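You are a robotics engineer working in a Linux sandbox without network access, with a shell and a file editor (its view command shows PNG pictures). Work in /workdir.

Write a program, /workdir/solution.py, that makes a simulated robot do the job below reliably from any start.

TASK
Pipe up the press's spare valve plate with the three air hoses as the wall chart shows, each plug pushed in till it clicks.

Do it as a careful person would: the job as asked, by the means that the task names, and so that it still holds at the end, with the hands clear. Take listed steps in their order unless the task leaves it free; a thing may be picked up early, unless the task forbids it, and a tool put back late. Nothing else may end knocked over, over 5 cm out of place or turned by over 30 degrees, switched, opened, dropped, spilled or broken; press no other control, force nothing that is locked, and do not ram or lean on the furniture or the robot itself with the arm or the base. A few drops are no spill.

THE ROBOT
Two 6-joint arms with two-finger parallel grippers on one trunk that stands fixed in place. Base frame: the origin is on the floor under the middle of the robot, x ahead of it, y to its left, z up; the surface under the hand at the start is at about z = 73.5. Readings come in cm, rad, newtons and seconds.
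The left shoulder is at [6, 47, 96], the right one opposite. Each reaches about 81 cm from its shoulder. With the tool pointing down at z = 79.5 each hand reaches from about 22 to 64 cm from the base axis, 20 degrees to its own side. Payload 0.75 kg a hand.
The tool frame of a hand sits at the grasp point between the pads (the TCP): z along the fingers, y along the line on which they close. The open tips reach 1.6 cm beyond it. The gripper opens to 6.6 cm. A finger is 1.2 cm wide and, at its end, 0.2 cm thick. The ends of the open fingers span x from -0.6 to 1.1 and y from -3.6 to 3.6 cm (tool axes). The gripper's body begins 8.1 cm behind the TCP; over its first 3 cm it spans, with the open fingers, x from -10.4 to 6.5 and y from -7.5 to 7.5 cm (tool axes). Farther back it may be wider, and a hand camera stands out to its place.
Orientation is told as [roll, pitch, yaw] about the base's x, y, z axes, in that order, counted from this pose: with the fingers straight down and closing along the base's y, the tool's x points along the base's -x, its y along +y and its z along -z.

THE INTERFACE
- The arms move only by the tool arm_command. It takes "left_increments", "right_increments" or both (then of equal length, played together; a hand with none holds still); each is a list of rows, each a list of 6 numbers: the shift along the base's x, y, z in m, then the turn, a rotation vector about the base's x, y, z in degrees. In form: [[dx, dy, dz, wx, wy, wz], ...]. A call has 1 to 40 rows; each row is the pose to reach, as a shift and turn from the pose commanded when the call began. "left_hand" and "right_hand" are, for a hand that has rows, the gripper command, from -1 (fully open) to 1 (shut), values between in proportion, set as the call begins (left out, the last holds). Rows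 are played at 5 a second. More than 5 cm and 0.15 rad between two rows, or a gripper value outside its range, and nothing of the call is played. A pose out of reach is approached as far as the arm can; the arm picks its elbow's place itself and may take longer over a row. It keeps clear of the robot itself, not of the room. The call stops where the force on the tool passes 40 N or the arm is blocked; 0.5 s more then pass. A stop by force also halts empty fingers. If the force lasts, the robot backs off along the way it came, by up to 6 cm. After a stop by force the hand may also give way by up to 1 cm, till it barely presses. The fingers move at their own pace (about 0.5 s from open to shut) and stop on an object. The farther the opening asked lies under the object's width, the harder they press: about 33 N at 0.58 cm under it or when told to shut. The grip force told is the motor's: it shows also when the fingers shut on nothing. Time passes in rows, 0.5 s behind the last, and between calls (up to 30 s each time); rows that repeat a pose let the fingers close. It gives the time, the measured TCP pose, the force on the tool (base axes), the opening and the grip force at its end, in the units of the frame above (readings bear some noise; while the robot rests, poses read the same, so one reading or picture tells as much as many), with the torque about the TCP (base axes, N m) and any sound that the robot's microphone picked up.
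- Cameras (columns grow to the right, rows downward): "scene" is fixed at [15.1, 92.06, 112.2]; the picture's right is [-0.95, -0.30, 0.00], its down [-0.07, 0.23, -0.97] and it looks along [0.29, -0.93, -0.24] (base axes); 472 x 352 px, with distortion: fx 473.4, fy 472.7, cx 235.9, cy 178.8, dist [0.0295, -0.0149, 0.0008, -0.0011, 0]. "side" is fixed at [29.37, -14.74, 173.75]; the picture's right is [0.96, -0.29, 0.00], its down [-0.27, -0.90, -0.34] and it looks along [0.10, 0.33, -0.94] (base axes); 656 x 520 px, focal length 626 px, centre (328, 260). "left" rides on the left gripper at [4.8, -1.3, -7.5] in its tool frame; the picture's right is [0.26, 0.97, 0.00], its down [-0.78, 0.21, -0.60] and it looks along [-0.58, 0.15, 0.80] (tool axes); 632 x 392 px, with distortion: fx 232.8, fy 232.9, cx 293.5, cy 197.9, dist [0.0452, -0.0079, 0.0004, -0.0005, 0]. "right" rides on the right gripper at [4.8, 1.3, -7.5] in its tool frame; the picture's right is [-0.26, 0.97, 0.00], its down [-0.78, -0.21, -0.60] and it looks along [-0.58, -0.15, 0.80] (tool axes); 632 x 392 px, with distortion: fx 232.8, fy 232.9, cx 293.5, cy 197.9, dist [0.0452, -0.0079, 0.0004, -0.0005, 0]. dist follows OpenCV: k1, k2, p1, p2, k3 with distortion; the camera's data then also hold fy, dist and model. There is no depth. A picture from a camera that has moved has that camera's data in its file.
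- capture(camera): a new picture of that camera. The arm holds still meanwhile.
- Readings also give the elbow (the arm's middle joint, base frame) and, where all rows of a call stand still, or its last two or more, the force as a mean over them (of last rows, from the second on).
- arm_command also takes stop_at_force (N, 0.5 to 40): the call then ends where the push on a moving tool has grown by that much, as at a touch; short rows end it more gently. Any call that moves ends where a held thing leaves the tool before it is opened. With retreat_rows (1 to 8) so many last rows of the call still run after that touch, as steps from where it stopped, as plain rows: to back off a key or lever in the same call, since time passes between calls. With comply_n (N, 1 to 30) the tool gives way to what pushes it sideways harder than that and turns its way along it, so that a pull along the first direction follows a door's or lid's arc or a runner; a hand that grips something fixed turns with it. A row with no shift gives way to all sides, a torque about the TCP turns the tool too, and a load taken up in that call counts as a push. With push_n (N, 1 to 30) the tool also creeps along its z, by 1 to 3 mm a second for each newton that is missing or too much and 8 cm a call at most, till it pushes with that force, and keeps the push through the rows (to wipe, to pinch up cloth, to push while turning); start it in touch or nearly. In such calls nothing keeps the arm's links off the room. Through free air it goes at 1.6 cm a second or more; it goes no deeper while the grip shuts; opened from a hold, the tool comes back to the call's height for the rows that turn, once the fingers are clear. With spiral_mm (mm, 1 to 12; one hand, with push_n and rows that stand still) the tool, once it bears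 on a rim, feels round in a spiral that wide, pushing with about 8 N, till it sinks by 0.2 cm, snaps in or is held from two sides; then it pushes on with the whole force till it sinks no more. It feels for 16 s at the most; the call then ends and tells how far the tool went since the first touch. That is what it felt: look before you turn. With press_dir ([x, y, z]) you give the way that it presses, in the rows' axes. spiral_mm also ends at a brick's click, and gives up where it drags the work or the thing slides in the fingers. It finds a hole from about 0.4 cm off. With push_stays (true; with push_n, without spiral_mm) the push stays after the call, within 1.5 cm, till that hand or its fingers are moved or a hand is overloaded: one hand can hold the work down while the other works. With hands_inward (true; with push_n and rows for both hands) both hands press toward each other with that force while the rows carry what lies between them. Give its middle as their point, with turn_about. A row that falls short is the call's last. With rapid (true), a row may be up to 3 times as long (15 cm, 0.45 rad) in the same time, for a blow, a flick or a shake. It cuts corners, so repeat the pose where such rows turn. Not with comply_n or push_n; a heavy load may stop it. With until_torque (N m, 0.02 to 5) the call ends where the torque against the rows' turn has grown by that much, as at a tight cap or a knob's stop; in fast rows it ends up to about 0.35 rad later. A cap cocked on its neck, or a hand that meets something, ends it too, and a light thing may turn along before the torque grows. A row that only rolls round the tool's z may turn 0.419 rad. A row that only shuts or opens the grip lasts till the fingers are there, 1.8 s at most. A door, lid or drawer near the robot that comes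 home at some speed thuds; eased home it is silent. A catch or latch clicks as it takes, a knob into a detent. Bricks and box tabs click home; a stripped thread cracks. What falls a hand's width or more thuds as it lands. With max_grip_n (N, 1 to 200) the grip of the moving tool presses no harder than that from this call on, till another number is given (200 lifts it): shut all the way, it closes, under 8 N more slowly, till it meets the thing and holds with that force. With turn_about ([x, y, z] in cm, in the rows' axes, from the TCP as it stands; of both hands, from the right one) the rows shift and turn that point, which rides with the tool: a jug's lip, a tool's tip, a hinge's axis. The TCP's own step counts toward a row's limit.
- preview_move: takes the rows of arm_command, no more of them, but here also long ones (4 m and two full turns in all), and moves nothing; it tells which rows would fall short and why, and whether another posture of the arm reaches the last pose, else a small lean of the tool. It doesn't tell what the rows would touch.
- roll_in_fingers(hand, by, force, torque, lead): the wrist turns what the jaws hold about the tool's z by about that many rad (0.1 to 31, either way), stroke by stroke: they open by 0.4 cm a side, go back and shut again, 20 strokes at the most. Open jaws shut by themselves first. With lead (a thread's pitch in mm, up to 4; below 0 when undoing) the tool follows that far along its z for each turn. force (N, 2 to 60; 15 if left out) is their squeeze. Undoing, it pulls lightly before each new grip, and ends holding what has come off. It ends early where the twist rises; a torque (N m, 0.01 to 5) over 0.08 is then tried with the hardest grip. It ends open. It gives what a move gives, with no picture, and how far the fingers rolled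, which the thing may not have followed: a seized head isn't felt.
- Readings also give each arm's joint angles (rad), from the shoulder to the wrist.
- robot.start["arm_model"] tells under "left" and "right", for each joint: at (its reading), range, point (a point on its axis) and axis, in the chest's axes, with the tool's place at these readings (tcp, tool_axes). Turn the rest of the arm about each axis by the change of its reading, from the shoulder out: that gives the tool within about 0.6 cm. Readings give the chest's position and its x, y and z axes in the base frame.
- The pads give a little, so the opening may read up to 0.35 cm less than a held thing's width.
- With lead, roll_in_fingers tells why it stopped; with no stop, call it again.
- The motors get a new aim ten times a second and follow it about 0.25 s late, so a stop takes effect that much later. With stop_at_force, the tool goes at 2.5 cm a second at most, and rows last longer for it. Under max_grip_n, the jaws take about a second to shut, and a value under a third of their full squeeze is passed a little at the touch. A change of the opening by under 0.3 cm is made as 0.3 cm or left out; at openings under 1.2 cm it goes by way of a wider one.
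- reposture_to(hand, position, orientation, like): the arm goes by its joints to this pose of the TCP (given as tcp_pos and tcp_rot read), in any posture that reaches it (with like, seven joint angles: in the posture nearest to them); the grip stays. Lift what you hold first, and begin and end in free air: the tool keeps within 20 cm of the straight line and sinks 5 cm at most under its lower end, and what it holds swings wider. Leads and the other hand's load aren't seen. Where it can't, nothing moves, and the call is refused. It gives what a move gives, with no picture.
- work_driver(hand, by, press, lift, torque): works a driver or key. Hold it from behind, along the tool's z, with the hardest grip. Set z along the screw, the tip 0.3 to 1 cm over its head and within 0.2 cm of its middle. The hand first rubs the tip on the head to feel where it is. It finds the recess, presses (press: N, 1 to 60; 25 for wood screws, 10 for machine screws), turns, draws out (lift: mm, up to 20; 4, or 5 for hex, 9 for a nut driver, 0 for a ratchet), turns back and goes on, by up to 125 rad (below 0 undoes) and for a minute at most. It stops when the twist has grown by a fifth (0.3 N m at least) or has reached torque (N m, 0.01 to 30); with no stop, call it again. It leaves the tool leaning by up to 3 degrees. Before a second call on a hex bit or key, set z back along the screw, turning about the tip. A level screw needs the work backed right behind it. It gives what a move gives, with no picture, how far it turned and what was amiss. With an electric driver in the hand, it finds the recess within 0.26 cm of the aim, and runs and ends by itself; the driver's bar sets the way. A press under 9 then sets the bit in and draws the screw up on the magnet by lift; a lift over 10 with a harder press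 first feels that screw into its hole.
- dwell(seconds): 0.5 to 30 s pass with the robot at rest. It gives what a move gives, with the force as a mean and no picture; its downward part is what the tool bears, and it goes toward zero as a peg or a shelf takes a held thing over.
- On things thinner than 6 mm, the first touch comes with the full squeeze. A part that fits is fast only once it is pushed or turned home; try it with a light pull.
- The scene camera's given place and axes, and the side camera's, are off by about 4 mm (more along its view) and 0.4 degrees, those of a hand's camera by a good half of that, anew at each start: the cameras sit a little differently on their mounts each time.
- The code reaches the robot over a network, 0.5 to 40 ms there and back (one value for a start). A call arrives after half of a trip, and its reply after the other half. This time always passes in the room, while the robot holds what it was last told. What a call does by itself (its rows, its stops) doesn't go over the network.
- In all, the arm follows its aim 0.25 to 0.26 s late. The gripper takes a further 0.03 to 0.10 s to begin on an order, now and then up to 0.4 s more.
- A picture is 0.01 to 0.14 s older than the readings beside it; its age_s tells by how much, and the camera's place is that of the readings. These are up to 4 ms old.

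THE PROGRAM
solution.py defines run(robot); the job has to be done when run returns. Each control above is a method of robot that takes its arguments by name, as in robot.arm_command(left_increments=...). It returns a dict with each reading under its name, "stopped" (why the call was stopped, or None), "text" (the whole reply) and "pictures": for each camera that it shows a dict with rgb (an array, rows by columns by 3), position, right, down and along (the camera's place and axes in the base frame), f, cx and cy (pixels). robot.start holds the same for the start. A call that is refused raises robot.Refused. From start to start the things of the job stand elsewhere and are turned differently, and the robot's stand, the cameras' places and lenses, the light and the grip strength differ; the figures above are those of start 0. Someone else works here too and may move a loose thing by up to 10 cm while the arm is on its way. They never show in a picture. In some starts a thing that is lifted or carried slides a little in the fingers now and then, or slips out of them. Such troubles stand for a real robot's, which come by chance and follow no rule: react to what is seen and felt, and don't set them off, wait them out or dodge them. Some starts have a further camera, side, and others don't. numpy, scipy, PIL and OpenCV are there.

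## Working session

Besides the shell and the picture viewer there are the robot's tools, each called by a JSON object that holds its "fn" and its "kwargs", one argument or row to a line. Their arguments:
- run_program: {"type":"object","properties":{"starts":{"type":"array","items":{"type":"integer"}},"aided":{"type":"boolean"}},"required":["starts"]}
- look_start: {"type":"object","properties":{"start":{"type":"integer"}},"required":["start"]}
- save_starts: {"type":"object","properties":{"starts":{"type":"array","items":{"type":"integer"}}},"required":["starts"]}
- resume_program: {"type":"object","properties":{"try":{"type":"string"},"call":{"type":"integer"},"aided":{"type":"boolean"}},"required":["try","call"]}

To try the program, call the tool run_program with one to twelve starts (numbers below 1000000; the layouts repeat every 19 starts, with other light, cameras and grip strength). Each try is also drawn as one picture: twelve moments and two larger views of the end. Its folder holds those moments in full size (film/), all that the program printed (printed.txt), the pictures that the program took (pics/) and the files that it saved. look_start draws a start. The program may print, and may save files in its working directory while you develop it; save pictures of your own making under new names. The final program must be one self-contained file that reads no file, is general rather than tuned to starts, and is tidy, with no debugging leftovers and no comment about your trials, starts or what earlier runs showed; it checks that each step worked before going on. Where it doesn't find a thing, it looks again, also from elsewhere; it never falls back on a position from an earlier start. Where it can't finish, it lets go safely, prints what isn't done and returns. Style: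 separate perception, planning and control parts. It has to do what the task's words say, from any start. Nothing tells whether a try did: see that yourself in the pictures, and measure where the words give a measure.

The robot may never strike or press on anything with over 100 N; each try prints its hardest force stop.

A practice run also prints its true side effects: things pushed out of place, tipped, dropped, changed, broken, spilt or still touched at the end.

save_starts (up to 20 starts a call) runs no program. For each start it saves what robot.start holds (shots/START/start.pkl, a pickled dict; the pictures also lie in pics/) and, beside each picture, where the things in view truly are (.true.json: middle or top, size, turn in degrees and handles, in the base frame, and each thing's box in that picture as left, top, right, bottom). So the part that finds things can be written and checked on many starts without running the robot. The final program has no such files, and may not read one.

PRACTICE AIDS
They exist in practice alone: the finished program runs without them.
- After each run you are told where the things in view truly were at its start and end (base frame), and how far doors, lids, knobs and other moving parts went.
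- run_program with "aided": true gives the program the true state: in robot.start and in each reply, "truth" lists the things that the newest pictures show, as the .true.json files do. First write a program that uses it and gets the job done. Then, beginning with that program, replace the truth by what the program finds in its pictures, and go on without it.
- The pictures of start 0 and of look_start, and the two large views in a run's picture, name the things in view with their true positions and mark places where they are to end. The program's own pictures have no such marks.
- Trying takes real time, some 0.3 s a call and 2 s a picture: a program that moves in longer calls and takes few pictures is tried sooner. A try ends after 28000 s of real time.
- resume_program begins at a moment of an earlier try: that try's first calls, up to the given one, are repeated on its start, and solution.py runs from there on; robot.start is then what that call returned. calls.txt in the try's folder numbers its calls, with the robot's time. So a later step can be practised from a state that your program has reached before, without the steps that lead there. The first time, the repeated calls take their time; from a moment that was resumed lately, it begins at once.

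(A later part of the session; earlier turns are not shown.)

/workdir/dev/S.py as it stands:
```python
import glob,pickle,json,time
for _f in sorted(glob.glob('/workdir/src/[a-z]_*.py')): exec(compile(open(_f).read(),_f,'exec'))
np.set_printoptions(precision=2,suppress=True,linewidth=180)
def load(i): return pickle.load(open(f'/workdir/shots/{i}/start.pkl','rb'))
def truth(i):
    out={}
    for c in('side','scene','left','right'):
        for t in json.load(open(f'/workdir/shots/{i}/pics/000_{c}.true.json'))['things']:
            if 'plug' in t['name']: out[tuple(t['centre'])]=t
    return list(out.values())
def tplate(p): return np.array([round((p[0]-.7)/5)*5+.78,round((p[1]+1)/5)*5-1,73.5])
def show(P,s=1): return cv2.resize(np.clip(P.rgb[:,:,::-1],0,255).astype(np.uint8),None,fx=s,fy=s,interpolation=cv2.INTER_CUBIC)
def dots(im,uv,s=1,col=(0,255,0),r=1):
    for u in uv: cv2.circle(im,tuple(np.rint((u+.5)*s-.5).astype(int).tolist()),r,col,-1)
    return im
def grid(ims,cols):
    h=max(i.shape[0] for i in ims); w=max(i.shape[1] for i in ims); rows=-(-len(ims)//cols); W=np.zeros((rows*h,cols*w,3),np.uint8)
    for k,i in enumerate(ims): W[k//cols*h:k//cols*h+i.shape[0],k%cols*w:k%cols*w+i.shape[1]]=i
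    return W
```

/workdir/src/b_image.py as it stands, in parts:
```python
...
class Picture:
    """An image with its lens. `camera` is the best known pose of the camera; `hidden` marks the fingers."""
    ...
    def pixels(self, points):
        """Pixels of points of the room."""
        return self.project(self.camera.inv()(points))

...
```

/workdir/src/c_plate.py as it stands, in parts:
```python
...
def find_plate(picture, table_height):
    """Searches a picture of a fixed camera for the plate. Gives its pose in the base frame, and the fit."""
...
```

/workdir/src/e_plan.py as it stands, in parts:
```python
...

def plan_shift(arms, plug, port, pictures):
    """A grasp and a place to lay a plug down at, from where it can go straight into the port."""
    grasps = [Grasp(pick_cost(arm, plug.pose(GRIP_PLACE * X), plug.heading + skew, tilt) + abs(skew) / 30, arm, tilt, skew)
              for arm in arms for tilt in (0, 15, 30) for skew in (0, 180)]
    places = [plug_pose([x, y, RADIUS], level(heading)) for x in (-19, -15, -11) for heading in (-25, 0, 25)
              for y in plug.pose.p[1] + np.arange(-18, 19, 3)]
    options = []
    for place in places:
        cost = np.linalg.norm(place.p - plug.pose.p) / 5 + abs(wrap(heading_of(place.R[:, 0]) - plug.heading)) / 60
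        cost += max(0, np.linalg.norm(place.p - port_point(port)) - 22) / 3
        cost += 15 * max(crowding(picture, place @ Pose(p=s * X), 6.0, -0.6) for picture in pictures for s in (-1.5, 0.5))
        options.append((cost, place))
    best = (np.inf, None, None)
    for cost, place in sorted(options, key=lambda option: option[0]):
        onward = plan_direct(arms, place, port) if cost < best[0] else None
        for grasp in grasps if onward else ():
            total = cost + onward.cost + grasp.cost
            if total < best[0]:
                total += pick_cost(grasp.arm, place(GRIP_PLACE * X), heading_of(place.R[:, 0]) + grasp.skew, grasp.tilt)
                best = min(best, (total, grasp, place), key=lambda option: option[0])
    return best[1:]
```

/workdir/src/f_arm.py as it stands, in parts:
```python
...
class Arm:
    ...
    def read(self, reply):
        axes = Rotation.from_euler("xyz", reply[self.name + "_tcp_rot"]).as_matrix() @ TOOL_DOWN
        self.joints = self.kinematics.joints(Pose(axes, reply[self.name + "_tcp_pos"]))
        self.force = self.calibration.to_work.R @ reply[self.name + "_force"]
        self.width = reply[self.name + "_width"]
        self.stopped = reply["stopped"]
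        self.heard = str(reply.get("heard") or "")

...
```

```bash
cd /workdir; grep -nE "INSERT|enter|press|home|>>|PRINT|PICK|survey|PUT" runs/010_start3/notes.txt | sed -n '35,200p' | cut -c1-150 | sed 's/ *plug / /'
```

```text
53:[ 74] survey [('red', [-10.0, 26.4], 34, 0.77), ('blue', [-24.1, 19.3], 57, 0.95), ('blue', [-15.7, 16.5], 71, 0.78), ('yellow', [-20.2, -10.3], 37
54:[ 75] PICK blue [-24.09  19.3    0.73] 57 left tilt 20 skew 0 cost 0.0
65:[ 85] INSERT A (0.0, 0)
71:[ 98]    enter True [-2.3   7.    4.32 -0.01 -0.46] F [-10.5   6.    1.3] w 1.35 true [-2.38  7.    4.5   0.    1.  ]
72:[ 99]     press [-2.15  7.01  4.3  -0.16 -0.28] F [-12.8   2.5   0.6] w 1.35 true [-2.18  7.    4.47  0.    1.  ] 
73:[100]     press [-2.05  7.05  4.35 -0.47 -0.15] F [-11.8  -2.4   0. ] w 1.35 true [-2.08  7.    4.5  -1.    1.  ] 
74:[101]     press [-1.75  7.09  4.51 -0.59  0.15] F [-14.5  -2.5  -1.9] w 1.35 true [-1.78  7.1   4.6  -1.   -2.  ] 
75:[102]     press [-1.65  7.08  4.54 -0.68  0.3 ] F [-15.6  -3.6   1. ] w 1.35 true [-1.78  7.1   4.6  -1.   -3.  ] 
76:[103]     press [-1.62  7.07  4.54 -0.91  0.38] F [-22.5   0.9  -1.9] w 1.35 true [-1.78  7.1   4.6  -2.   -3.  ] 
77:[104]     press [-1.6   7.06  4.54 -0.92  0.37] F [-27.9  -0.7  -2.3] w 1.35 true [-1.68  7.1   4.6  -2.   -3.  ] 
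78:[105]     press [-1.49  7.07  4.57 -1.02  0.74] F [-26.9  -1.8   0.7] w 1.35 true [-1.68  7.1   4.62 -1.   -4.  ] 
79:[106]     press [-1.47  7.07  4.59 -1.28  0.5 ] F [-24.4  -3.6  -2.2] w 1.35 true [-1.68  7.1   4.62 -1.   -4.  ] 
80:[107]     press [-1.31  7.07  4.64 -1.19  0.93] F [-30.2  -2.6  -3.9] w 1.35 true [-1.68  7.1   4.62 -1.   -4.  ] 
81:[108]     press [-1.27  7.07  4.63 -1.11  0.98] F [-24.7  -3.2  -1.1] w 1.35 true [-1.68  7.1   4.62 -1.   -4.  ] 
82:[109]     press [-1.19  7.06  4.64 -1.39  1.02] F [-28.7  -3.3  -1.8] w 1.35 true [-1.68  7.1   4.62 -2.   -4.  ] 
83:[110]     press [-1.11  7.04  4.65 -1.67  1.23] F [-28.2  -0.6  -1.8] w 1.35 true [-1.58  7.1   4.62 -1.   -4.  ] 
84:[111]     press [-1.01  7.03  4.67 -1.45  1.34] F [-24.5  -3.8  -1.7] w 1.35 true [-1.58  7.1   4.62 -1.   -4.  ] 
85:[112]     press [-0.93  7.02  4.73 -1.76  1.33] F [-37.2   2.9  -7.8] w 1.35 true [-1.58  7.1   4.62 -1.   -4.  ] 
86:[113]     press [-0.88  7.03  4.71 -1.6   1.38] F [-22.5  -3.5   0.7] w 1.35 true [-1.58  7.1   4.62 -1.   -3.  ] 
87:[114]     press [-0.86  7.04  4.72 -1.68  1.43] F [-30.1  -0.4  -3.1] w 1.35 true [-1.58  7.1   4.62 -1.   -3.  ] 
88:[115]     press [-0.8   7.02  4.73 -1.8   1.59] F [-31.5  -0.6  -1.4] w 1.35 true [-1.58  7.1   4.62 -1.   -4.  ] 
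89:[116]     press [-0.76  7.02  4.73 -1.48  1.6 ] F [-19.2  -3.8   0.4] w 1.35 true [-1.58  7.1   4.6  -1.   -3.  ] 
90:[117]     press [-0.75  7.02  4.73 -1.61  1.59] F [-25.2  -2.6  -2.6] w 1.35 true [-1.58  7.1   4.6  -1.   -3.  ] 
91:[118]     press [-0.58  7.    4.79 -1.87  1.86] F [-35.4   1.5  -2.7] w 1.32 true [-1.58  7.    4.6  -1.   -4.  ] 
92:[118]    home False
99:[134]    enter True [-2.18  7.01  4.36  0.06  0.02] F [-10.7   5.    2.6] w 1.32 true [-2.28  7.    4.5   0.    0.  ]
100:[135]     press [-2.02  7.07  4.34 -0.47  0.11] F [-14.5   2.8   1. ] w 1.32 true [-2.18  7.    4.5  -1.    0.  ] 
101:[136]     press [-1.97  7.09  4.34 -0.7   0.09] F [-16.2  -0.8  -1.3] w 1.32 true [-2.08  7.    4.5  -1.    0.  ] 
102:[137]     press [-1.72  7.12  4.41 -0.95  0.63] F [-15.7  -1.5  -1.1] w 1.32 true [-1.88  7.1   4.57 -1.   -2.  ] 
103:[138]     press [-1.7   7.12  4.43 -0.8   0.57] F [-20.5  -2.3  -3.2] w 1.32 true [-1.88  7.1   4.6  -1.   -2.  ] 
104:[139]     press [-1.65  7.08  4.45 -1.03  0.62] F [-21.4  -2.4  -0.8] w 1.3 true [-1.78  7.1   4.6  -1.   -3.  ] 
105:[140]     press [-1.54  7.09  4.5  -1.12  1.  ] F [-22.5  -3.9   1. ] w 1.3 true [-1.78  7.    4.6   0.   -4.  ] 
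106:[141]     press [-1.52  7.09  4.51 -1.34  0.88] F [-29.3   0.3  -2. ] w 1.3 true [-1.78  7.1   4.62  0.   -4.  ] 
107:[142]     press [-1.47  7.07  4.5  -1.57  0.87] F [-31.5  -0.1   0.3] w 1.27 true [-1.68  7.1   4.68  0.   -4.  ] 
108:[143]     press [-1.45  7.05  4.5  -1.07  1.09] F [-26.8  -2.8   0.3] w 1.27 true [-1.68  7.    4.68  0.   -4.  ] 
109:[144]     press [-1.42  7.05  4.49 -1.14  1.09] F [-28.   -3.6   1. ] w 1.27 true [-1.68  7.    4.68  0.   -4.  ] 
110:[145]     press [-1.39  7.04  4.51 -1.19  1.09] F [-29.8  -0.3   0.1] w 1.27 true [-1.68  7.    4.62  0.   -4.  ] 
111:[146]     press [-1.36  7.05  4.51 -1.51  1.19] F [-33.1   0.8  -1.8] w 1.27 true [-1.68  7.    4.62  0.   -4.  ] 
112:[147]     press [-1.36  7.05  4.52 -1.34  0.92] F [-30.3   1.3  -1.2] w 1.27 true [-1.68  7.    4.62  0.   -4.  ] 
113:[148]     press [-1.35  7.06  4.5  -1.13  1.13] F [-21.   -2.9   0.8] w 1.27 true [-1.68  7.    4.62  0.   -4.  ] 
114:[149]     press [-1.35  7.06  4.5  -1.31  1.13] F [-31.4  -0.7  -2.1] w 1.27 true [-1.68  7.    4.62  0.   -4.  ] 
115:[150]     press [-1.34  7.06  4.5  -1.12  0.97] F [-33.1   1.6  -1.2] w 1.27 true [-1.58  7.    4.62  0.   -4.  ] 
116:[151]     press [-1.33  7.06  4.5  -1.01  0.97] F [-33.6   4.2  -0.6] w 1.27 true [-1.58  7.    4.62  0.   -4.  ] 
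117:[152]     press [-1.3   7.06  4.48 -0.93  1.18] F [-20.   -3.5   3.8] w 1.27 true [-1.58  7.    4.6   0.   -3.  ] 
118:[153]     press [-1.28  7.07  4.46 -1.2   1.18] F [-22.1  -4.1  -0.4] w 1.27 true [-1.58  7.    4.6   0.   -3.  ] 
119:[154]     press [-1.27  7.06  4.46 -1.22  1.34] F [-27.1  -3.1  -2.3] w 1.27 true [-1.58  7.    4.6   0.   -3.  ] 
120:[154]    home False
126:[169]     press [-2.41  6.97  4.13  0.11 -0.92] F [-18.    6.1   5.4] w 1.27 true [-2.58  6.9   4.3   1.   -1.  ] 
127:[170]     press [-2.39  6.95  4.11  0.28 -0.81] F [-21.    5.9   7.2] w 1.27 true [-2.58  6.9   4.3   1.   -1.  ] 
128:[171]     press [-2.38  6.96  4.08  0.03 -0.87] F [-17.8   1.9   4.3] w 1.27 true [-2.58  6.9   4.28  0.   -1.  ] 
129:[171]    enter False [-2.38  6.96  4.08  0.03 -0.87] F [-17.8   1.9   4.3] w 1.27 true [-2.58  6.9   4.28  0.   -1.  ]
131:[175] PRINT the blue did not click into A
132:[175] PUT None
134:[185] survey [('red', [-9.9, 26.6], 39, 0.75), ('blue', [-11.8, 8.2], 4, 0.96), ('blue', [-16.2, 13.8], 85, 0.79), ('yellow', [-20.2, -10.3], 37, 
135:[186] PICK yellow [-20.22 -10.3    0.74] 37 left tilt 20 skew 0 cost 0.0
142:[196] INSERT B (0.0, 0)
150:[213]    enter True [-2.19  2.01  4.41 -0.07 -0.14] F [-12.1   6.2   1.6] w 1.35 true [-2.38  2.    4.58  0.   -1.  ]
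151:[214]     press [-2.11  2.06  4.39 -0.17 -0.07] F [-9.5  0.1 -1.3] w 1.35 true [-2.28  2.    4.58  0.   -1.  ] 
152:[215]     press [-2.    2.08  4.39 -0.29  0.18] F [-11.   -2.9  -1.1] w 1.35 true [-2.18  2.    4.58  0.   -1.  ] 
153:[216]     press [-1.92  2.13  4.41 -0.81  0.42] F [-14.9  -1.9  -1.4] w 1.35 true [-2.08  2.1   4.58 -1.   -2.  ] 
154:[217]     press [-1.68  2.12  4.56 -1.05  0.62] F [-24.4   1.9  -1. ] w 1.35 true [-1.88  2.1   4.68 -2.   -4.  ] 
155:[218]     press [-1.57  2.09  4.51 -1.1   0.99] F [-15.9  -8.    2.4] w 1.35 true [-1.78  2.1   4.62 -1.   -4.  ] 
156:[219]     press [-1.57  2.1   4.52 -1.29  0.92] F [-23.6  -2.1  -1.2] w 1.35 true [-1.78  2.1   4.62 -1.   -4.  ] 
157:[220]     press [-1.54  2.08  4.51 -1.32  1.01] F [-26.3  -3.   -1. ] w 1.35 true [-1.78  2.1   4.62 -1.   -4.  ] 
158:[221]     press [-1.4   2.06  4.57 -1.65  1.22] F [-33.7   0.1  -4.3] w 1.35 true [-1.78  2.1   4.7  -1.   -5.  ] 
159:[222]     press [-1.37  2.06  4.56 -1.53  1.21] F [-23.5  -3.9   1.2] w 1.35 true [-1.78  2.1   4.68 -1.   -4.  ] 
160:[223]     press [-1.36  2.06  4.56 -1.54  1.2 ] F [-32.5   1.1  -2.5] w 1.35 true [-1.78  2.1   4.68 -1.   -4.  ] 
161:[224]     press [-1.32  2.08  4.55 -1.65  1.19] F [-27.4  -2.2  -0.9] w 1.35 true [-1.68  2.1   4.68 -1.   -4.  ] 
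162:[225]     press [-1.23  2.06  4.59 -1.65  1.35] F [-33.    1.4  -0.8] w 1.35 true [-1.68  2.1   4.68 -1.   -4.  ] 
163:[226]     press [-1.18  2.07  4.57 -1.49  1.46] F [-24.5  -1.1  -0.8] w 1.35 true [-1.68  2.1   4.62 -1.   -4.  ] 
164:[227]     press [-1.11  2.05  4.57 -1.71  1.67] F [-22.9  -4.6  -0.5] w 1.35 true [-1.68  2.1   4.6  -1.   -4.  ] 
165:[228]     press [-1.1   2.05  4.58 -2.05  1.55] F [-29.   -1.2  -3.4] w 1.35 true [-1.68  2.1   4.6  -1.   -4.  ] 
166:[229]     press [-0.95  2.04  4.63 -1.97  1.94] F [-32.3   1.1  -1.6] w 1.32 true [-1.68  2.1   4.62 -1.   -4.  ] 
167:[230]     press [-0.86  2.03  4.64 -2.08  1.99] F [-18.9  -6.8   1.1] w 1.32 true [-1.68  2.    4.62 -1.   -4.  ] 
168:[231]     press [-0.81  2.04  4.66 -1.97  2.1 ] F [-31.6   1.   -4.8] w 1.3 true [-1.68  2.1   4.62 -1.   -4.  ] 
169:[232]     press [-0.66  2.05  4.7  -1.8   2.27] F [-26.6  -0.8  -1.7] w 1.27 true [-1.68  2.    4.6   0.   -4.  ] 
170:[233]     press [-0.65  2.04  4.7  -1.89  2.27] F [-27.4  -3.2   0.9] w 1.27 true [-1.58  2.    4.6   0.   -4.  ] 
171:[233]    home False
181:[256]     press [-2.45  2.21  4.67  0.41 -0.34] F [-19.    8.6   2.8] w 1.27 true [-2.58  2.2   4.72  1.   -1.  ] 
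182:[257]     press [-2.45  2.21  4.65  0.33 -0.47] F [-17.1   4.5   3.6] w 1.27 true [-2.58  2.2   4.72  1.   -1.  ] 
183:[258]     press [-2.45  2.21  4.64  0.35 -0.49] F [-20.6   6.4   4.1] w 1.27 true [-2.58  2.2   4.72  1.   -1.  ] 
184:[258]    enter False [-2.45  2.21  4.64  0.35 -0.49] F [-20.6   6.4   4.1] w 1.27 true [-2.58  2.2   4.72  1.   -1.  ]
190:[273]     press [-2.27  1.94  4.37  0.26 -0.15] F [-12.3   5.4   3.1] w 1.27 true [-2.38  1.9   4.5   2.   -1.  ] 
191:[273]    enter True [-2.27  1.94  4.37  0.26 -0.15] F [-12.3   5.4   3.1] w 1.27 true [-2.38  1.9   4.5   2.   -1.  ]
192:[274]     press [-2.12  1.99  4.46 -0.12  0.22] F [-13.7   1.9  -1.7] w 1.27 true [-2.28  2.    4.6   1.   -1.  ] 
193:[275]     press [-2.05  2.02  4.45 -0.43  0.3 ] F [-17.2   1.   -2.4] w 1.27 true [-2.18  2.    4.6   0.   -1.  ] 
194:[276]     press [-1.8   2.06  4.47 -0.7   0.79] F [-12.5  -4.5  -2.7] w 1.27 true [-1.98  2.    4.57  0.   -2.  ] 
195:[277]     press [-1.72  2.04  4.49 -0.87  0.66] F [-21.6  -0.5  -3.4] w 1.27 true [-1.88  2.    4.6   0.   -2.  ] 
196:[278]     press [-1.67  2.06  4.47 -1.18  0.65] F [-22.9  -2.3  -2.1] w 1.27 true [-1.78  2.1   4.6  -1.   -2.  ] 
197:[279]     press [-1.63  2.06  4.47 -1.18  0.7 ] F [-25.3  -4.4  -3.5] w 1.27 true [-1.78  2.1   4.6  -1.   -2.  ] 
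198:[280]     press [-1.51  2.06  4.48 -0.99  1.14] F [-25.4  -4.1  -2.2] w 1.27 true [-1.68  2.    4.6   0.   -3.  ] 
199:[281]     press [-1.46  2.03  4.47 -1.29  1.29] F [-22.4  -6.7  -0.9] w 1.27 true [-1.58  2.    4.6   0.   -3.  ] 
200:[282]     press [-1.44  2.03  4.47 -1.27  1.29] F [-29.4  -2.9  -1.7] w 1.27 true [-1.58  2.    4.6   0.   -3.  ] 
201:[283]    >> stopped in row 12 (left hand): the force on the tool passed its limit at 40 N (the readings are from after the stop); the commanded po
202:[283]     press [-1.46  2.04  4.49 -1.09  1.06] F [-3.2  1.5  3.7] w 1.27 true [-1.58  2.    4.6   0.   -2.  ] 
203:[283]    home False
205:[287] PRINT the yellow did not click into B
206:[287] PUT None
208:[297] survey [('red', [-9.9, 26.6], 39, 0.77), ('blue', [-11.8, 8.2], 5, 0.93), ('blue', [-16.1, 13.8], 84, 0.78), ('yellow', [-11.2, 2.3], 4, 0.9
209:[298] PICK yellow [-11.22   2.25   0.74] 4 left tilt 20 skew 0 cost 0.0
216:[308] INSERT B (0.0, 0)
222:[321]    enter True [-2.29  2.    4.38  0.12 -0.22] F [-11.9   6.8   3.5] w 1.35 true [-2.38  2.    4.5   0.   -1.  ]
223:[322]     press [-2.02  2.04  4.38 -0.23 -0.2 ] F [-15.7   2.4   1.4] w 1.35 true [-2.18  2.    4.5  -1.    0.  ] 
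224:[323]     press [-1.88  2.12  4.43 -0.66  0.16] F [-10.5  -2.7  -1.5] w 1.35 true [-1.98  2.1   4.53 -2.   -1.  ] 
225:[324]     press [-1.73  2.12  4.48 -0.69  0.48] F [-11.4  -3.7  -2. ] w 1.35 true [-1.88  2.1   4.58 -2.   -1.  ] 
226:[325]     press [-1.7   2.12  4.48 -0.91  0.46] F [-20.6  -0.2  -3.7] w 1.35 true [-1.78  2.1   4.58 -2.   -1.  ] 
227:[326]     press [-1.62  2.12  4.47 -1.11  0.6 ] F [-20.7  -4.2   0. ] w 1.35 true [-1.78  2.1   4.6  -2.   -2.  ] 
228:[327]     press [-1.59  2.11  4.47 -1.21  0.54] F [-29.2   0.3  -4.3] w 1.35 true [-1.68  2.1   4.6  -3.   -2.  ] 
229:[328]     press [-1.5   2.08  4.5  -1.1   0.7 ] F [-24.2  -4.1  -0.8] w 1.35 true [-1.68  2.1   4.6  -2.   -2.  ] 
230:[329]     press [-1.38  2.07  4.48 -1.36  1.07] F [-24.   -4.8   1.4] w 1.35 true [-1.58  2.1   4.6  -2.   -2.  ] 
231:[330]     press [-1.28  2.05  4.51 -1.33  1.23] F [-23.9  -3.3  -4.8] w 1.35 true [-1.48  2.1   4.6  -2.   -2.  ] 
232:[331]     press [-1.22  2.08  4.51 -1.39  1.33] F [-28.2  -2.2  -4.9] w 1.35 true [-1.48  2.1   4.6  -2.   -2.  ] 
233:[332]     press [-1.12  2.08  4.51 -1.67  1.43] F [-26.9  -5.6  -3.4] w 1.35 true [-1.38  2.1   4.57 -2.   -2.  ] 
234:[333]     press [-1.01  2.05  4.55 -1.84  1.7 ] F [-25.1  -3.8  -3.5] w 1.35 true [-1.38  2.1   4.57 -2.   -2.  ] 
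235:[334]    >> None snap
236:[334]     press [-0.83  2.07  4.55 -1.8   1.92] F [-32.3  -0.   -2.9] w 1.35 true [-1.18  2.1   4.57 -2.   -2.  ] snap
237:[334]    home True
239:[341] survey [('red', [-9.9, 26.5], 38, 0.74), ('blue', [-11.8, 8.3], 5, 0.95), ('blue', [-16.1, 13.8], 85, 0.8), ('yellow', [-11.6, -14.2], -47, 
240:[342] PICK red [-9.89 26.55  0.74] 38 left tilt 15 skew 0 cost 0.3
250:[352] INSERT OUT (0.0, 0)
256:[365]    enter True [-2.24 22.02  4.33  0.09 -0.38] F [-11.5   3.    1.4] w 1.35 true [-2.28 22.    4.5   0.    0.  ]
257:[366]     press [-2.11 22.01  4.29 -0.06 -0.25] F [-14.7   0.2   0.7] w 1.35 true [-2.18 22.    4.5   0.    0.  ] 
258:[367]     press [-2.04 22.03  4.3  -0.28 -0.18] F [-15.8   0.2  -0.3] w 1.35 true [-2.08 22.    4.5   0.    0.  ] 
259:[368]     press [-1.85 22.06  4.34 -0.59  0.12] F [-11.8   0.3  -3.8] w 1.35 true [-1.88 22.    4.53 -1.    0.  ] 
260:[369]     press [-1.75 22.06  4.36 -0.6   0.21] F [-13.4  -1.5  -4.4] w 1.35 true [-1.78 22.    4.58 -1.   -1.  ] 
261:[370]     press [-1.64 22.06  4.38 -0.49  0.31] F [-16.   -0.3  -1.7] w 1.35 true [-1.68 22.    4.58 -1.   -2.  ] 
262:[371]     press [-1.61 22.06  4.37 -0.47  0.29] F [-18.9  -1.4  -1.9] w 1.35 true [-1.68 22.    4.58 -1.   -2.  ] 
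263:[372]     press [-1.57 22.07  4.38 -0.62  0.26] F [-29.4   1.6  -3.6] w 1.35 true [-1.68 22.    4.58 -1.   -2.  ] 
264:[373]     press [-1.49 22.09  4.38 -0.81  0.24] F [-26.2  -1.8  -1.5] w 1.35 true [-1.58 22.    4.58 -1.   -2.  ] 
265:[374]     press [-1.45 22.07  4.37 -0.77  0.29] F [-19.1  -2.6  -0.1] w 1.35 true [-1.58 22.    4.58 -1.   -2.  ] 
266:[375]     press [-1.33 22.06  4.4  -0.65  0.62] F [-20.2  -0.5  -5.5] w 1.35 true [-1.48 22.    4.58 -1.   -2.  ] 
267:[376]     press [-1.28 22.05  4.4  -0.66  0.73] F [-27.9   0.6  -6.2] w 1.35 true [-1.38 22.    4.58 -1.   -2.  ] 
268:[377]    >> None snap
269:[377]     press [-1.07 22.07  4.46 -0.59  1.17] F [-22.   -1.5  -3.5] w 1.35 true [-1.18 22.    4.6   0.   -3.  ] snap
270:[377]    home True
272:[384] survey [('blue', [-11.3, 9.9], -7, 0.98), ('blue', [-14.6, 16.1], 80, 0.68), ('yellow', [-11.6, -14.2], -47, 0.91)]
273:[385] PICK yellow [-11.6  -14.18   0.77] -47 left tilt 25 skew 0 cost 3.3
280:[395] INSERT ROD (np.float64(3.1331777032667807), -20)
286:[408]    enter True [ -2.24 -18.05   4.44   0.08  -0.44] F [-15.9  13.6   4. ] w 1.27 true [ -2.38 -18.     4.5    0.    -1.  ]
287:[409]     press [ -2.03 -17.99   4.45  -0.21   0.02] F [-19.4   8.7   1.1] w 1.27 true [ -2.18 -18.     4.5    0.     0.  ] 
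288:[410]     press [ -1.68 -17.9    4.45  -1.04   0.57] F [-20.2   1.4  -1.3] w 1.27 true [ -1.78 -17.9    4.5   -2.     0.  ] 
289:[411]     press [ -1.54 -17.92   4.43  -0.97   1.13] F [-10.  -15.1   0.1] w 1.27 true [ -1.68 -17.9    4.5   -2.     0.  ] 
290:[412]     press [ -1.52 -17.93   4.43  -0.89   1.14] F [-13.8  -8.8  -0.7] w 1.27 true [ -1.68 -17.9    4.5   -2.     0.  ] 
291:[413]     press [ -1.48 -17.92   4.41  -1.12   1.36] F [-13.5  -9.3  -1.4] w 1.27 true [ -1.68 -17.9    4.5   -2.     0.  ] 
292:[414]     press [ -1.45 -17.92   4.41  -1.15   1.43] F [-14.6  -8.6  -2.9] w 1.27 true [ -1.58 -17.9    4.5   -2.     0.  ] 
293:[415]     press [ -1.44 -17.93   4.45  -1.05   1.51] F [-31.4   5.9  -4.6] w 1.27 true [ -1.58 -17.9    4.5   -2.     0.  ] 
294:[416]     press [ -1.28 -17.9    4.46  -1.03   1.98] F [-12.7 -12.6  -4.1] w 1.27 true [ -1.48 -17.9    4.5   -2.     0.  ] 
295:[417]     press [ -1.27 -17.9    4.48  -1.13   1.98] F [-21.9  -1.9  -5. ] w 1.27 true [ -1.48 -17.9    4.5   -2.     0.  ] 
296:[418]     press [ -1.22 -17.91   4.49  -1.24   2.29] F [-27.2  -0.1  -4.3] w 1.27 true [ -1.38 -17.9    4.53  -2.    -1.  ] 
297:[419]    >> None snap
298:[419]     press [ -1.02 -17.9    4.54  -1.34   2.51] F [-26.   -1.   -1.3] w 1.27 true [ -1.18 -17.9    4.58  -3.    -2.  ] snap
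299:[419]    home True
301:[426] survey [('blue', [-11.3, 9.9], -8, 0.97), ('blue', [-14.6, 16.1], 80, 0.67)]
302:[427] PICK blue [-14.6   16.06   0.73] 80 left tilt 20 skew 0 cost 0.0
312:[437] INSERT A (0.0, 0)
318:[451]     press [-2.28  6.99  4.35 -0.21 -0.29] F [-12.6   4.9   2.6] w 1.3 true [-2.28  7.    4.47  0.    1.  ] 
319:[451]    enter True [-2.28  6.99  4.35 -0.21 -0.29] F [-12.6   4.9   2.6] w 1.3 true [-2.28  7.    4.47  0.    1.  ]
320:[452]     press [-2.12  7.01  4.34 -0.51 -0.12] F [-11.9   0.6   0.5] w 1.3 true [-2.18  7.    4.47 -1.    1.  ] 
321:[453]     press [-2.03  7.17  4.34 -0.93  0.01] F [-17.    1.    0.3] w 1.3 true [-2.08  7.1   4.5  -3.    0.  ] 
322:[454]     press [-1.76  7.15  4.42 -1.22  0.48] F [-14.4  -3.9  -0.8] w 1.27 true [-1.88  7.1   4.57 -3.   -2.  ] 
323:[455]     press [-1.75  7.15  4.42 -1.32  0.57] F [-20.2  -1.9  -1.3] w 1.27 true [-1.88  7.1   4.57 -4.   -2.  ] 
324:[456]     press [-1.74  7.16  4.43 -1.28  0.44] F [-29.6  -0.   -1.7] w 1.27 true [-1.88  7.2   4.57 -4.   -2.  ] 
325:[457]     press [-1.69  7.14  4.44 -1.46  0.53] F [-26.2  -1.6   0. ] w 1.3 true [-1.78  7.1   4.6  -3.   -2.  ] 
326:[458]     press [-1.55  7.11  4.51 -1.47  0.74] F [-24.2  -2.4   0.9] w 1.27 true [-1.78  7.1   4.62 -2.   -3.  ] 
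327:[459]     press [-1.49  7.12  4.54 -1.58  0.89] F [-23.   -4.2  -1.6] w 1.27 true [-1.78  7.1   4.62 -2.   -4.  ] 
328:[460]     press [-1.45  7.11  4.55 -1.58  0.88] F [-33.5  -0.6  -2.9] w 1.25 true [-1.78  7.1   4.62 -2.   -4.  ] 
```

```bash
cd /workdir; ls runs/010_start3 runs/010_start3/film; ls runs/010_start3/pics | wc -l; ls runs/010_start3/pics | grep png | tr '\n' ' ' | cut -c1-1500; cat dev/mm.py
```

```text
runs/010_start3:
calls.txt
film
film.png
log.pkl
notes.txt
pics
printed.txt
solution.py

runs/010_start3/film:
00_0s.png
01_36s.png
02_76s.png
03_102s.png
04_145s.png
05_204s.png
06_287s.png
07_398s.png
08_545s.png
09_640s.png
10_748s.png
11_846s.png
286
000_left.png 000_right.png 000_scene.png 000_side.png 003_left.png 004_right.png 009_left.png 011_left.png 013_left.png 018_left.png 022_left.png 024_left.png 026_left.png 028_left.png 031_left.png 059_left.png 061_left.png 064_left.png 066_left.png 068_left.png 090_left.png 091_right.png 095_left.png 097_left.png 099_left.png 104_left.png 107_left.png 110_left.png 112_left.png 114_left.png 116_left.png 148_left.png 151_left.png 153_left.png 155_left.png 157_left.png 159_left.png 189_left.png 191_left.png 193_left.png 195_left.png 198_left.png 207_left.png 217_left.png 218_right.png 222_left.png 224_left.png 226_left.png 230_left.png 234_left.png 236_left.png 238_left.png 240_left.png 242_left.png 244_left.png 246_left.png 275_left.png 277_left.png 279_left.png 281_left.png 283_left.png 285_left.png 288_left.png 290_left.png 292_left.png 301_left.png 303_left.png 305_left.png 307_left.png 309_left.png 328_left.png 337_left.png 338_right.png 342_left.png 344_left.png 346_left.png 350_left.png 353_left.png 355_left.png 357_left.png 359_left.png 361_left.png 384_left.png 385_right.png 388_left.png 390_left.png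 392_left.png 397_left.png 400_left.png 402_left.png 404_left.png 406_left.png 408_left.png 429_left.png 430_right.png 433_left.png 435_left.png 438_left.png 442_left.png 445_left.png 447_left.png 449_left.png 451_left.png 453_left.png 473_left.png 474_right.png 477_left.png 479_left.png 481_left.png 486_left.png 489_left.png 491_left.png 493_left.png 495_left.png 497_left.
#!/usr/bin/env python3
# usage: mm.py out cols scale [crop x0,y0,x1,y1|-] files...
import sys,cv2,numpy as np,os
out,cols,sc,crop=sys.argv[1],int(sys.argv[2]),float(sys.argv[3]),sys.argv[4]
ims=[]
for f in sys.argv[5:]:
    im=cv2.imread(f)
    if crop!='-':
        x0,y0,x1,y1=map(int,crop.split(',')); im=im[y0:y1,x0:x1]
    im=cv2.resize(im,None,fx=sc,fy=sc,interpolation=cv2.INTER_CUBIC if sc>1 else cv2.INTER_AREA)
    cv2.putText(im,os.path.basename(f)[:-4],(3,14),0,0.5,(0,255,255),1); ims.append(im)
H=max(i.shape[0] for i in ims);W=max(i.shape[1] for i in ims)
ims=[cv2.copyMakeBorder(im,0,H-im.shape[0],0,W-im.shape[1],0) for im in ims]
while len(ims)%cols: ims.append(np.zeros_like(ims[0]))
cv2.imwrite(out,np.vstack([np.hstack(ims[j:j+cols]) for j in range(0,len(ims),cols)]))
```

```bash
cd /workdir; P=runs/010_start3/pics; dev/mm.py v/a.png 3 0.85 - $P/003_left.png $P/090_left.png $P/217_left.png $P/337_left.png $P/384_left.png $P/429_left.png $P/473_left.png $P/$(ls $P | grep left.png | tail -22 | head -1) $P/474_right.png
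```

```text
(no output)
```

View /workdir/v/a.png

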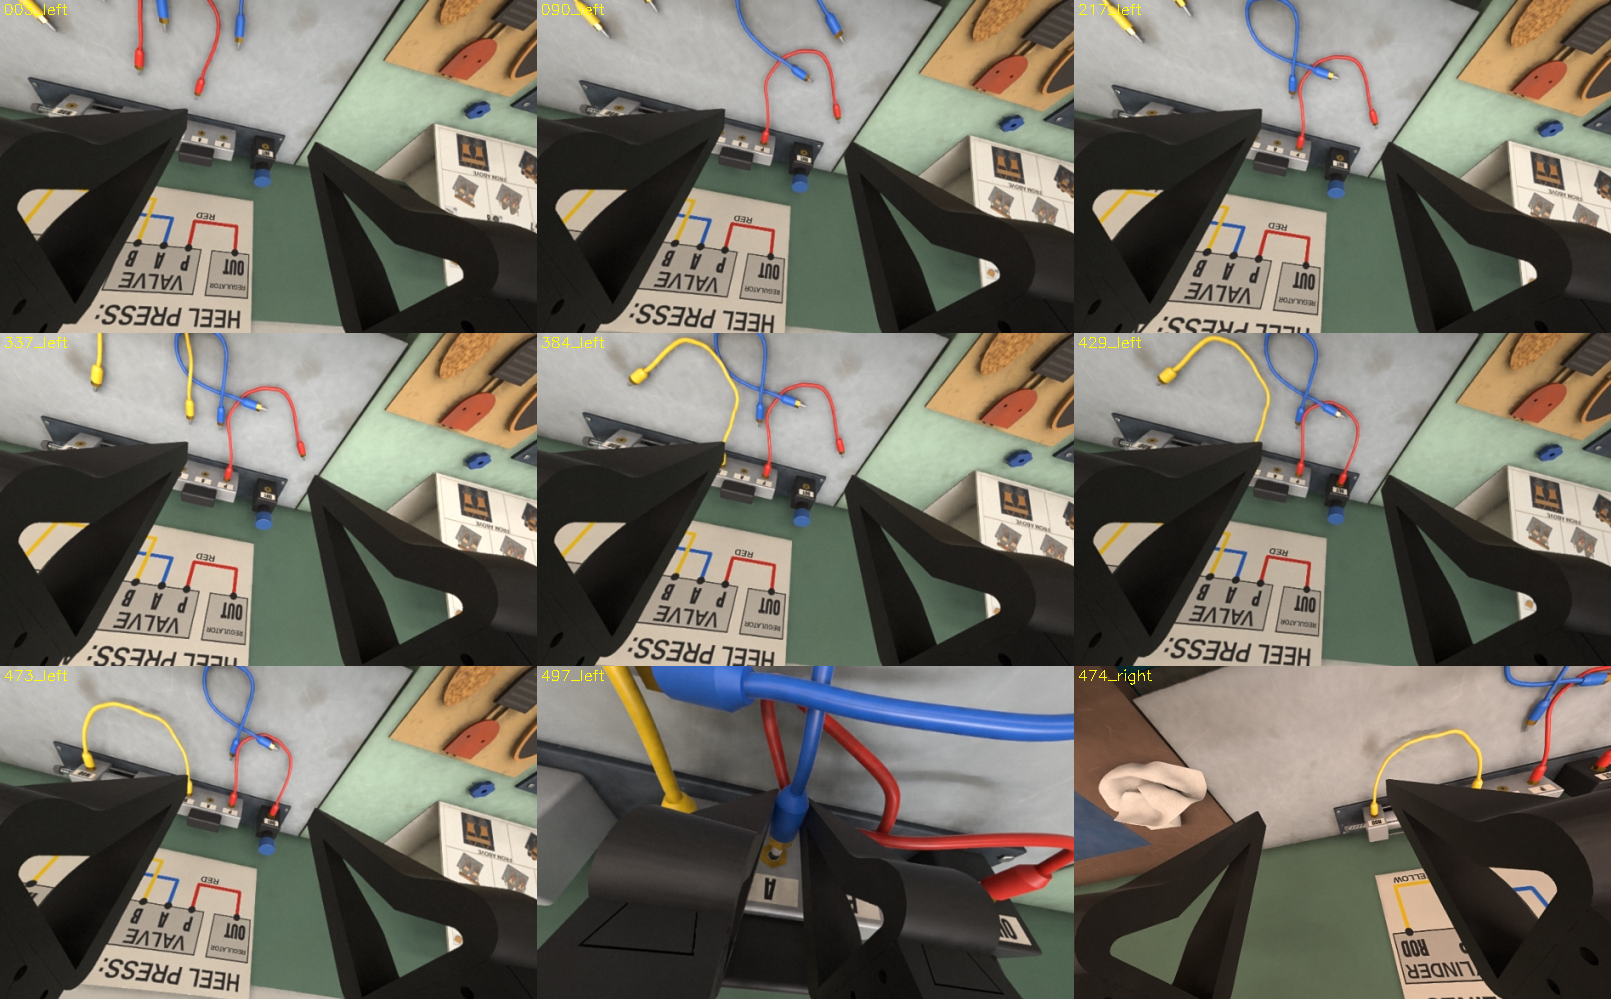

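```bash
cd /workdir; cat > dev/u7.py <<'E'
exec(open('/workdir/dev/S.py').read())
import os
ims=[]
for i in range(19):
    s=load(i); P0=Picture(s['pictures']['scene']); pl,_=find_plate(P0,73.5)
    cam='side' if 'side' in s['pictures'] else 'scene'
    P=Picture(s['pictures'][cam]); o=tplate(pl.p)
    ys=np.arange(34,-34,-0.2); xs=np.arange(4,-36,-0.2)
    G=np.stack(np.meshgrid(xs,ys,indexing='ij'),-1); pts=np.concatenate([G,np.full(G.shape[:2]+(1,),.4)],-1)+o
    uv=P.pixels(pts).astype(np.float32); im=cv2.remap(show(P),uv[...,0],uv[...,1],cv2.INTER_CUBIC)
    cv2.putText(im,str(i),(3,16),0,.6,(0,255,0),2); ims.append(im)
cv2.imwrite('v/a.png',grid(ims,5))
E
python dev/u7.py
```

```text
(no output)
```

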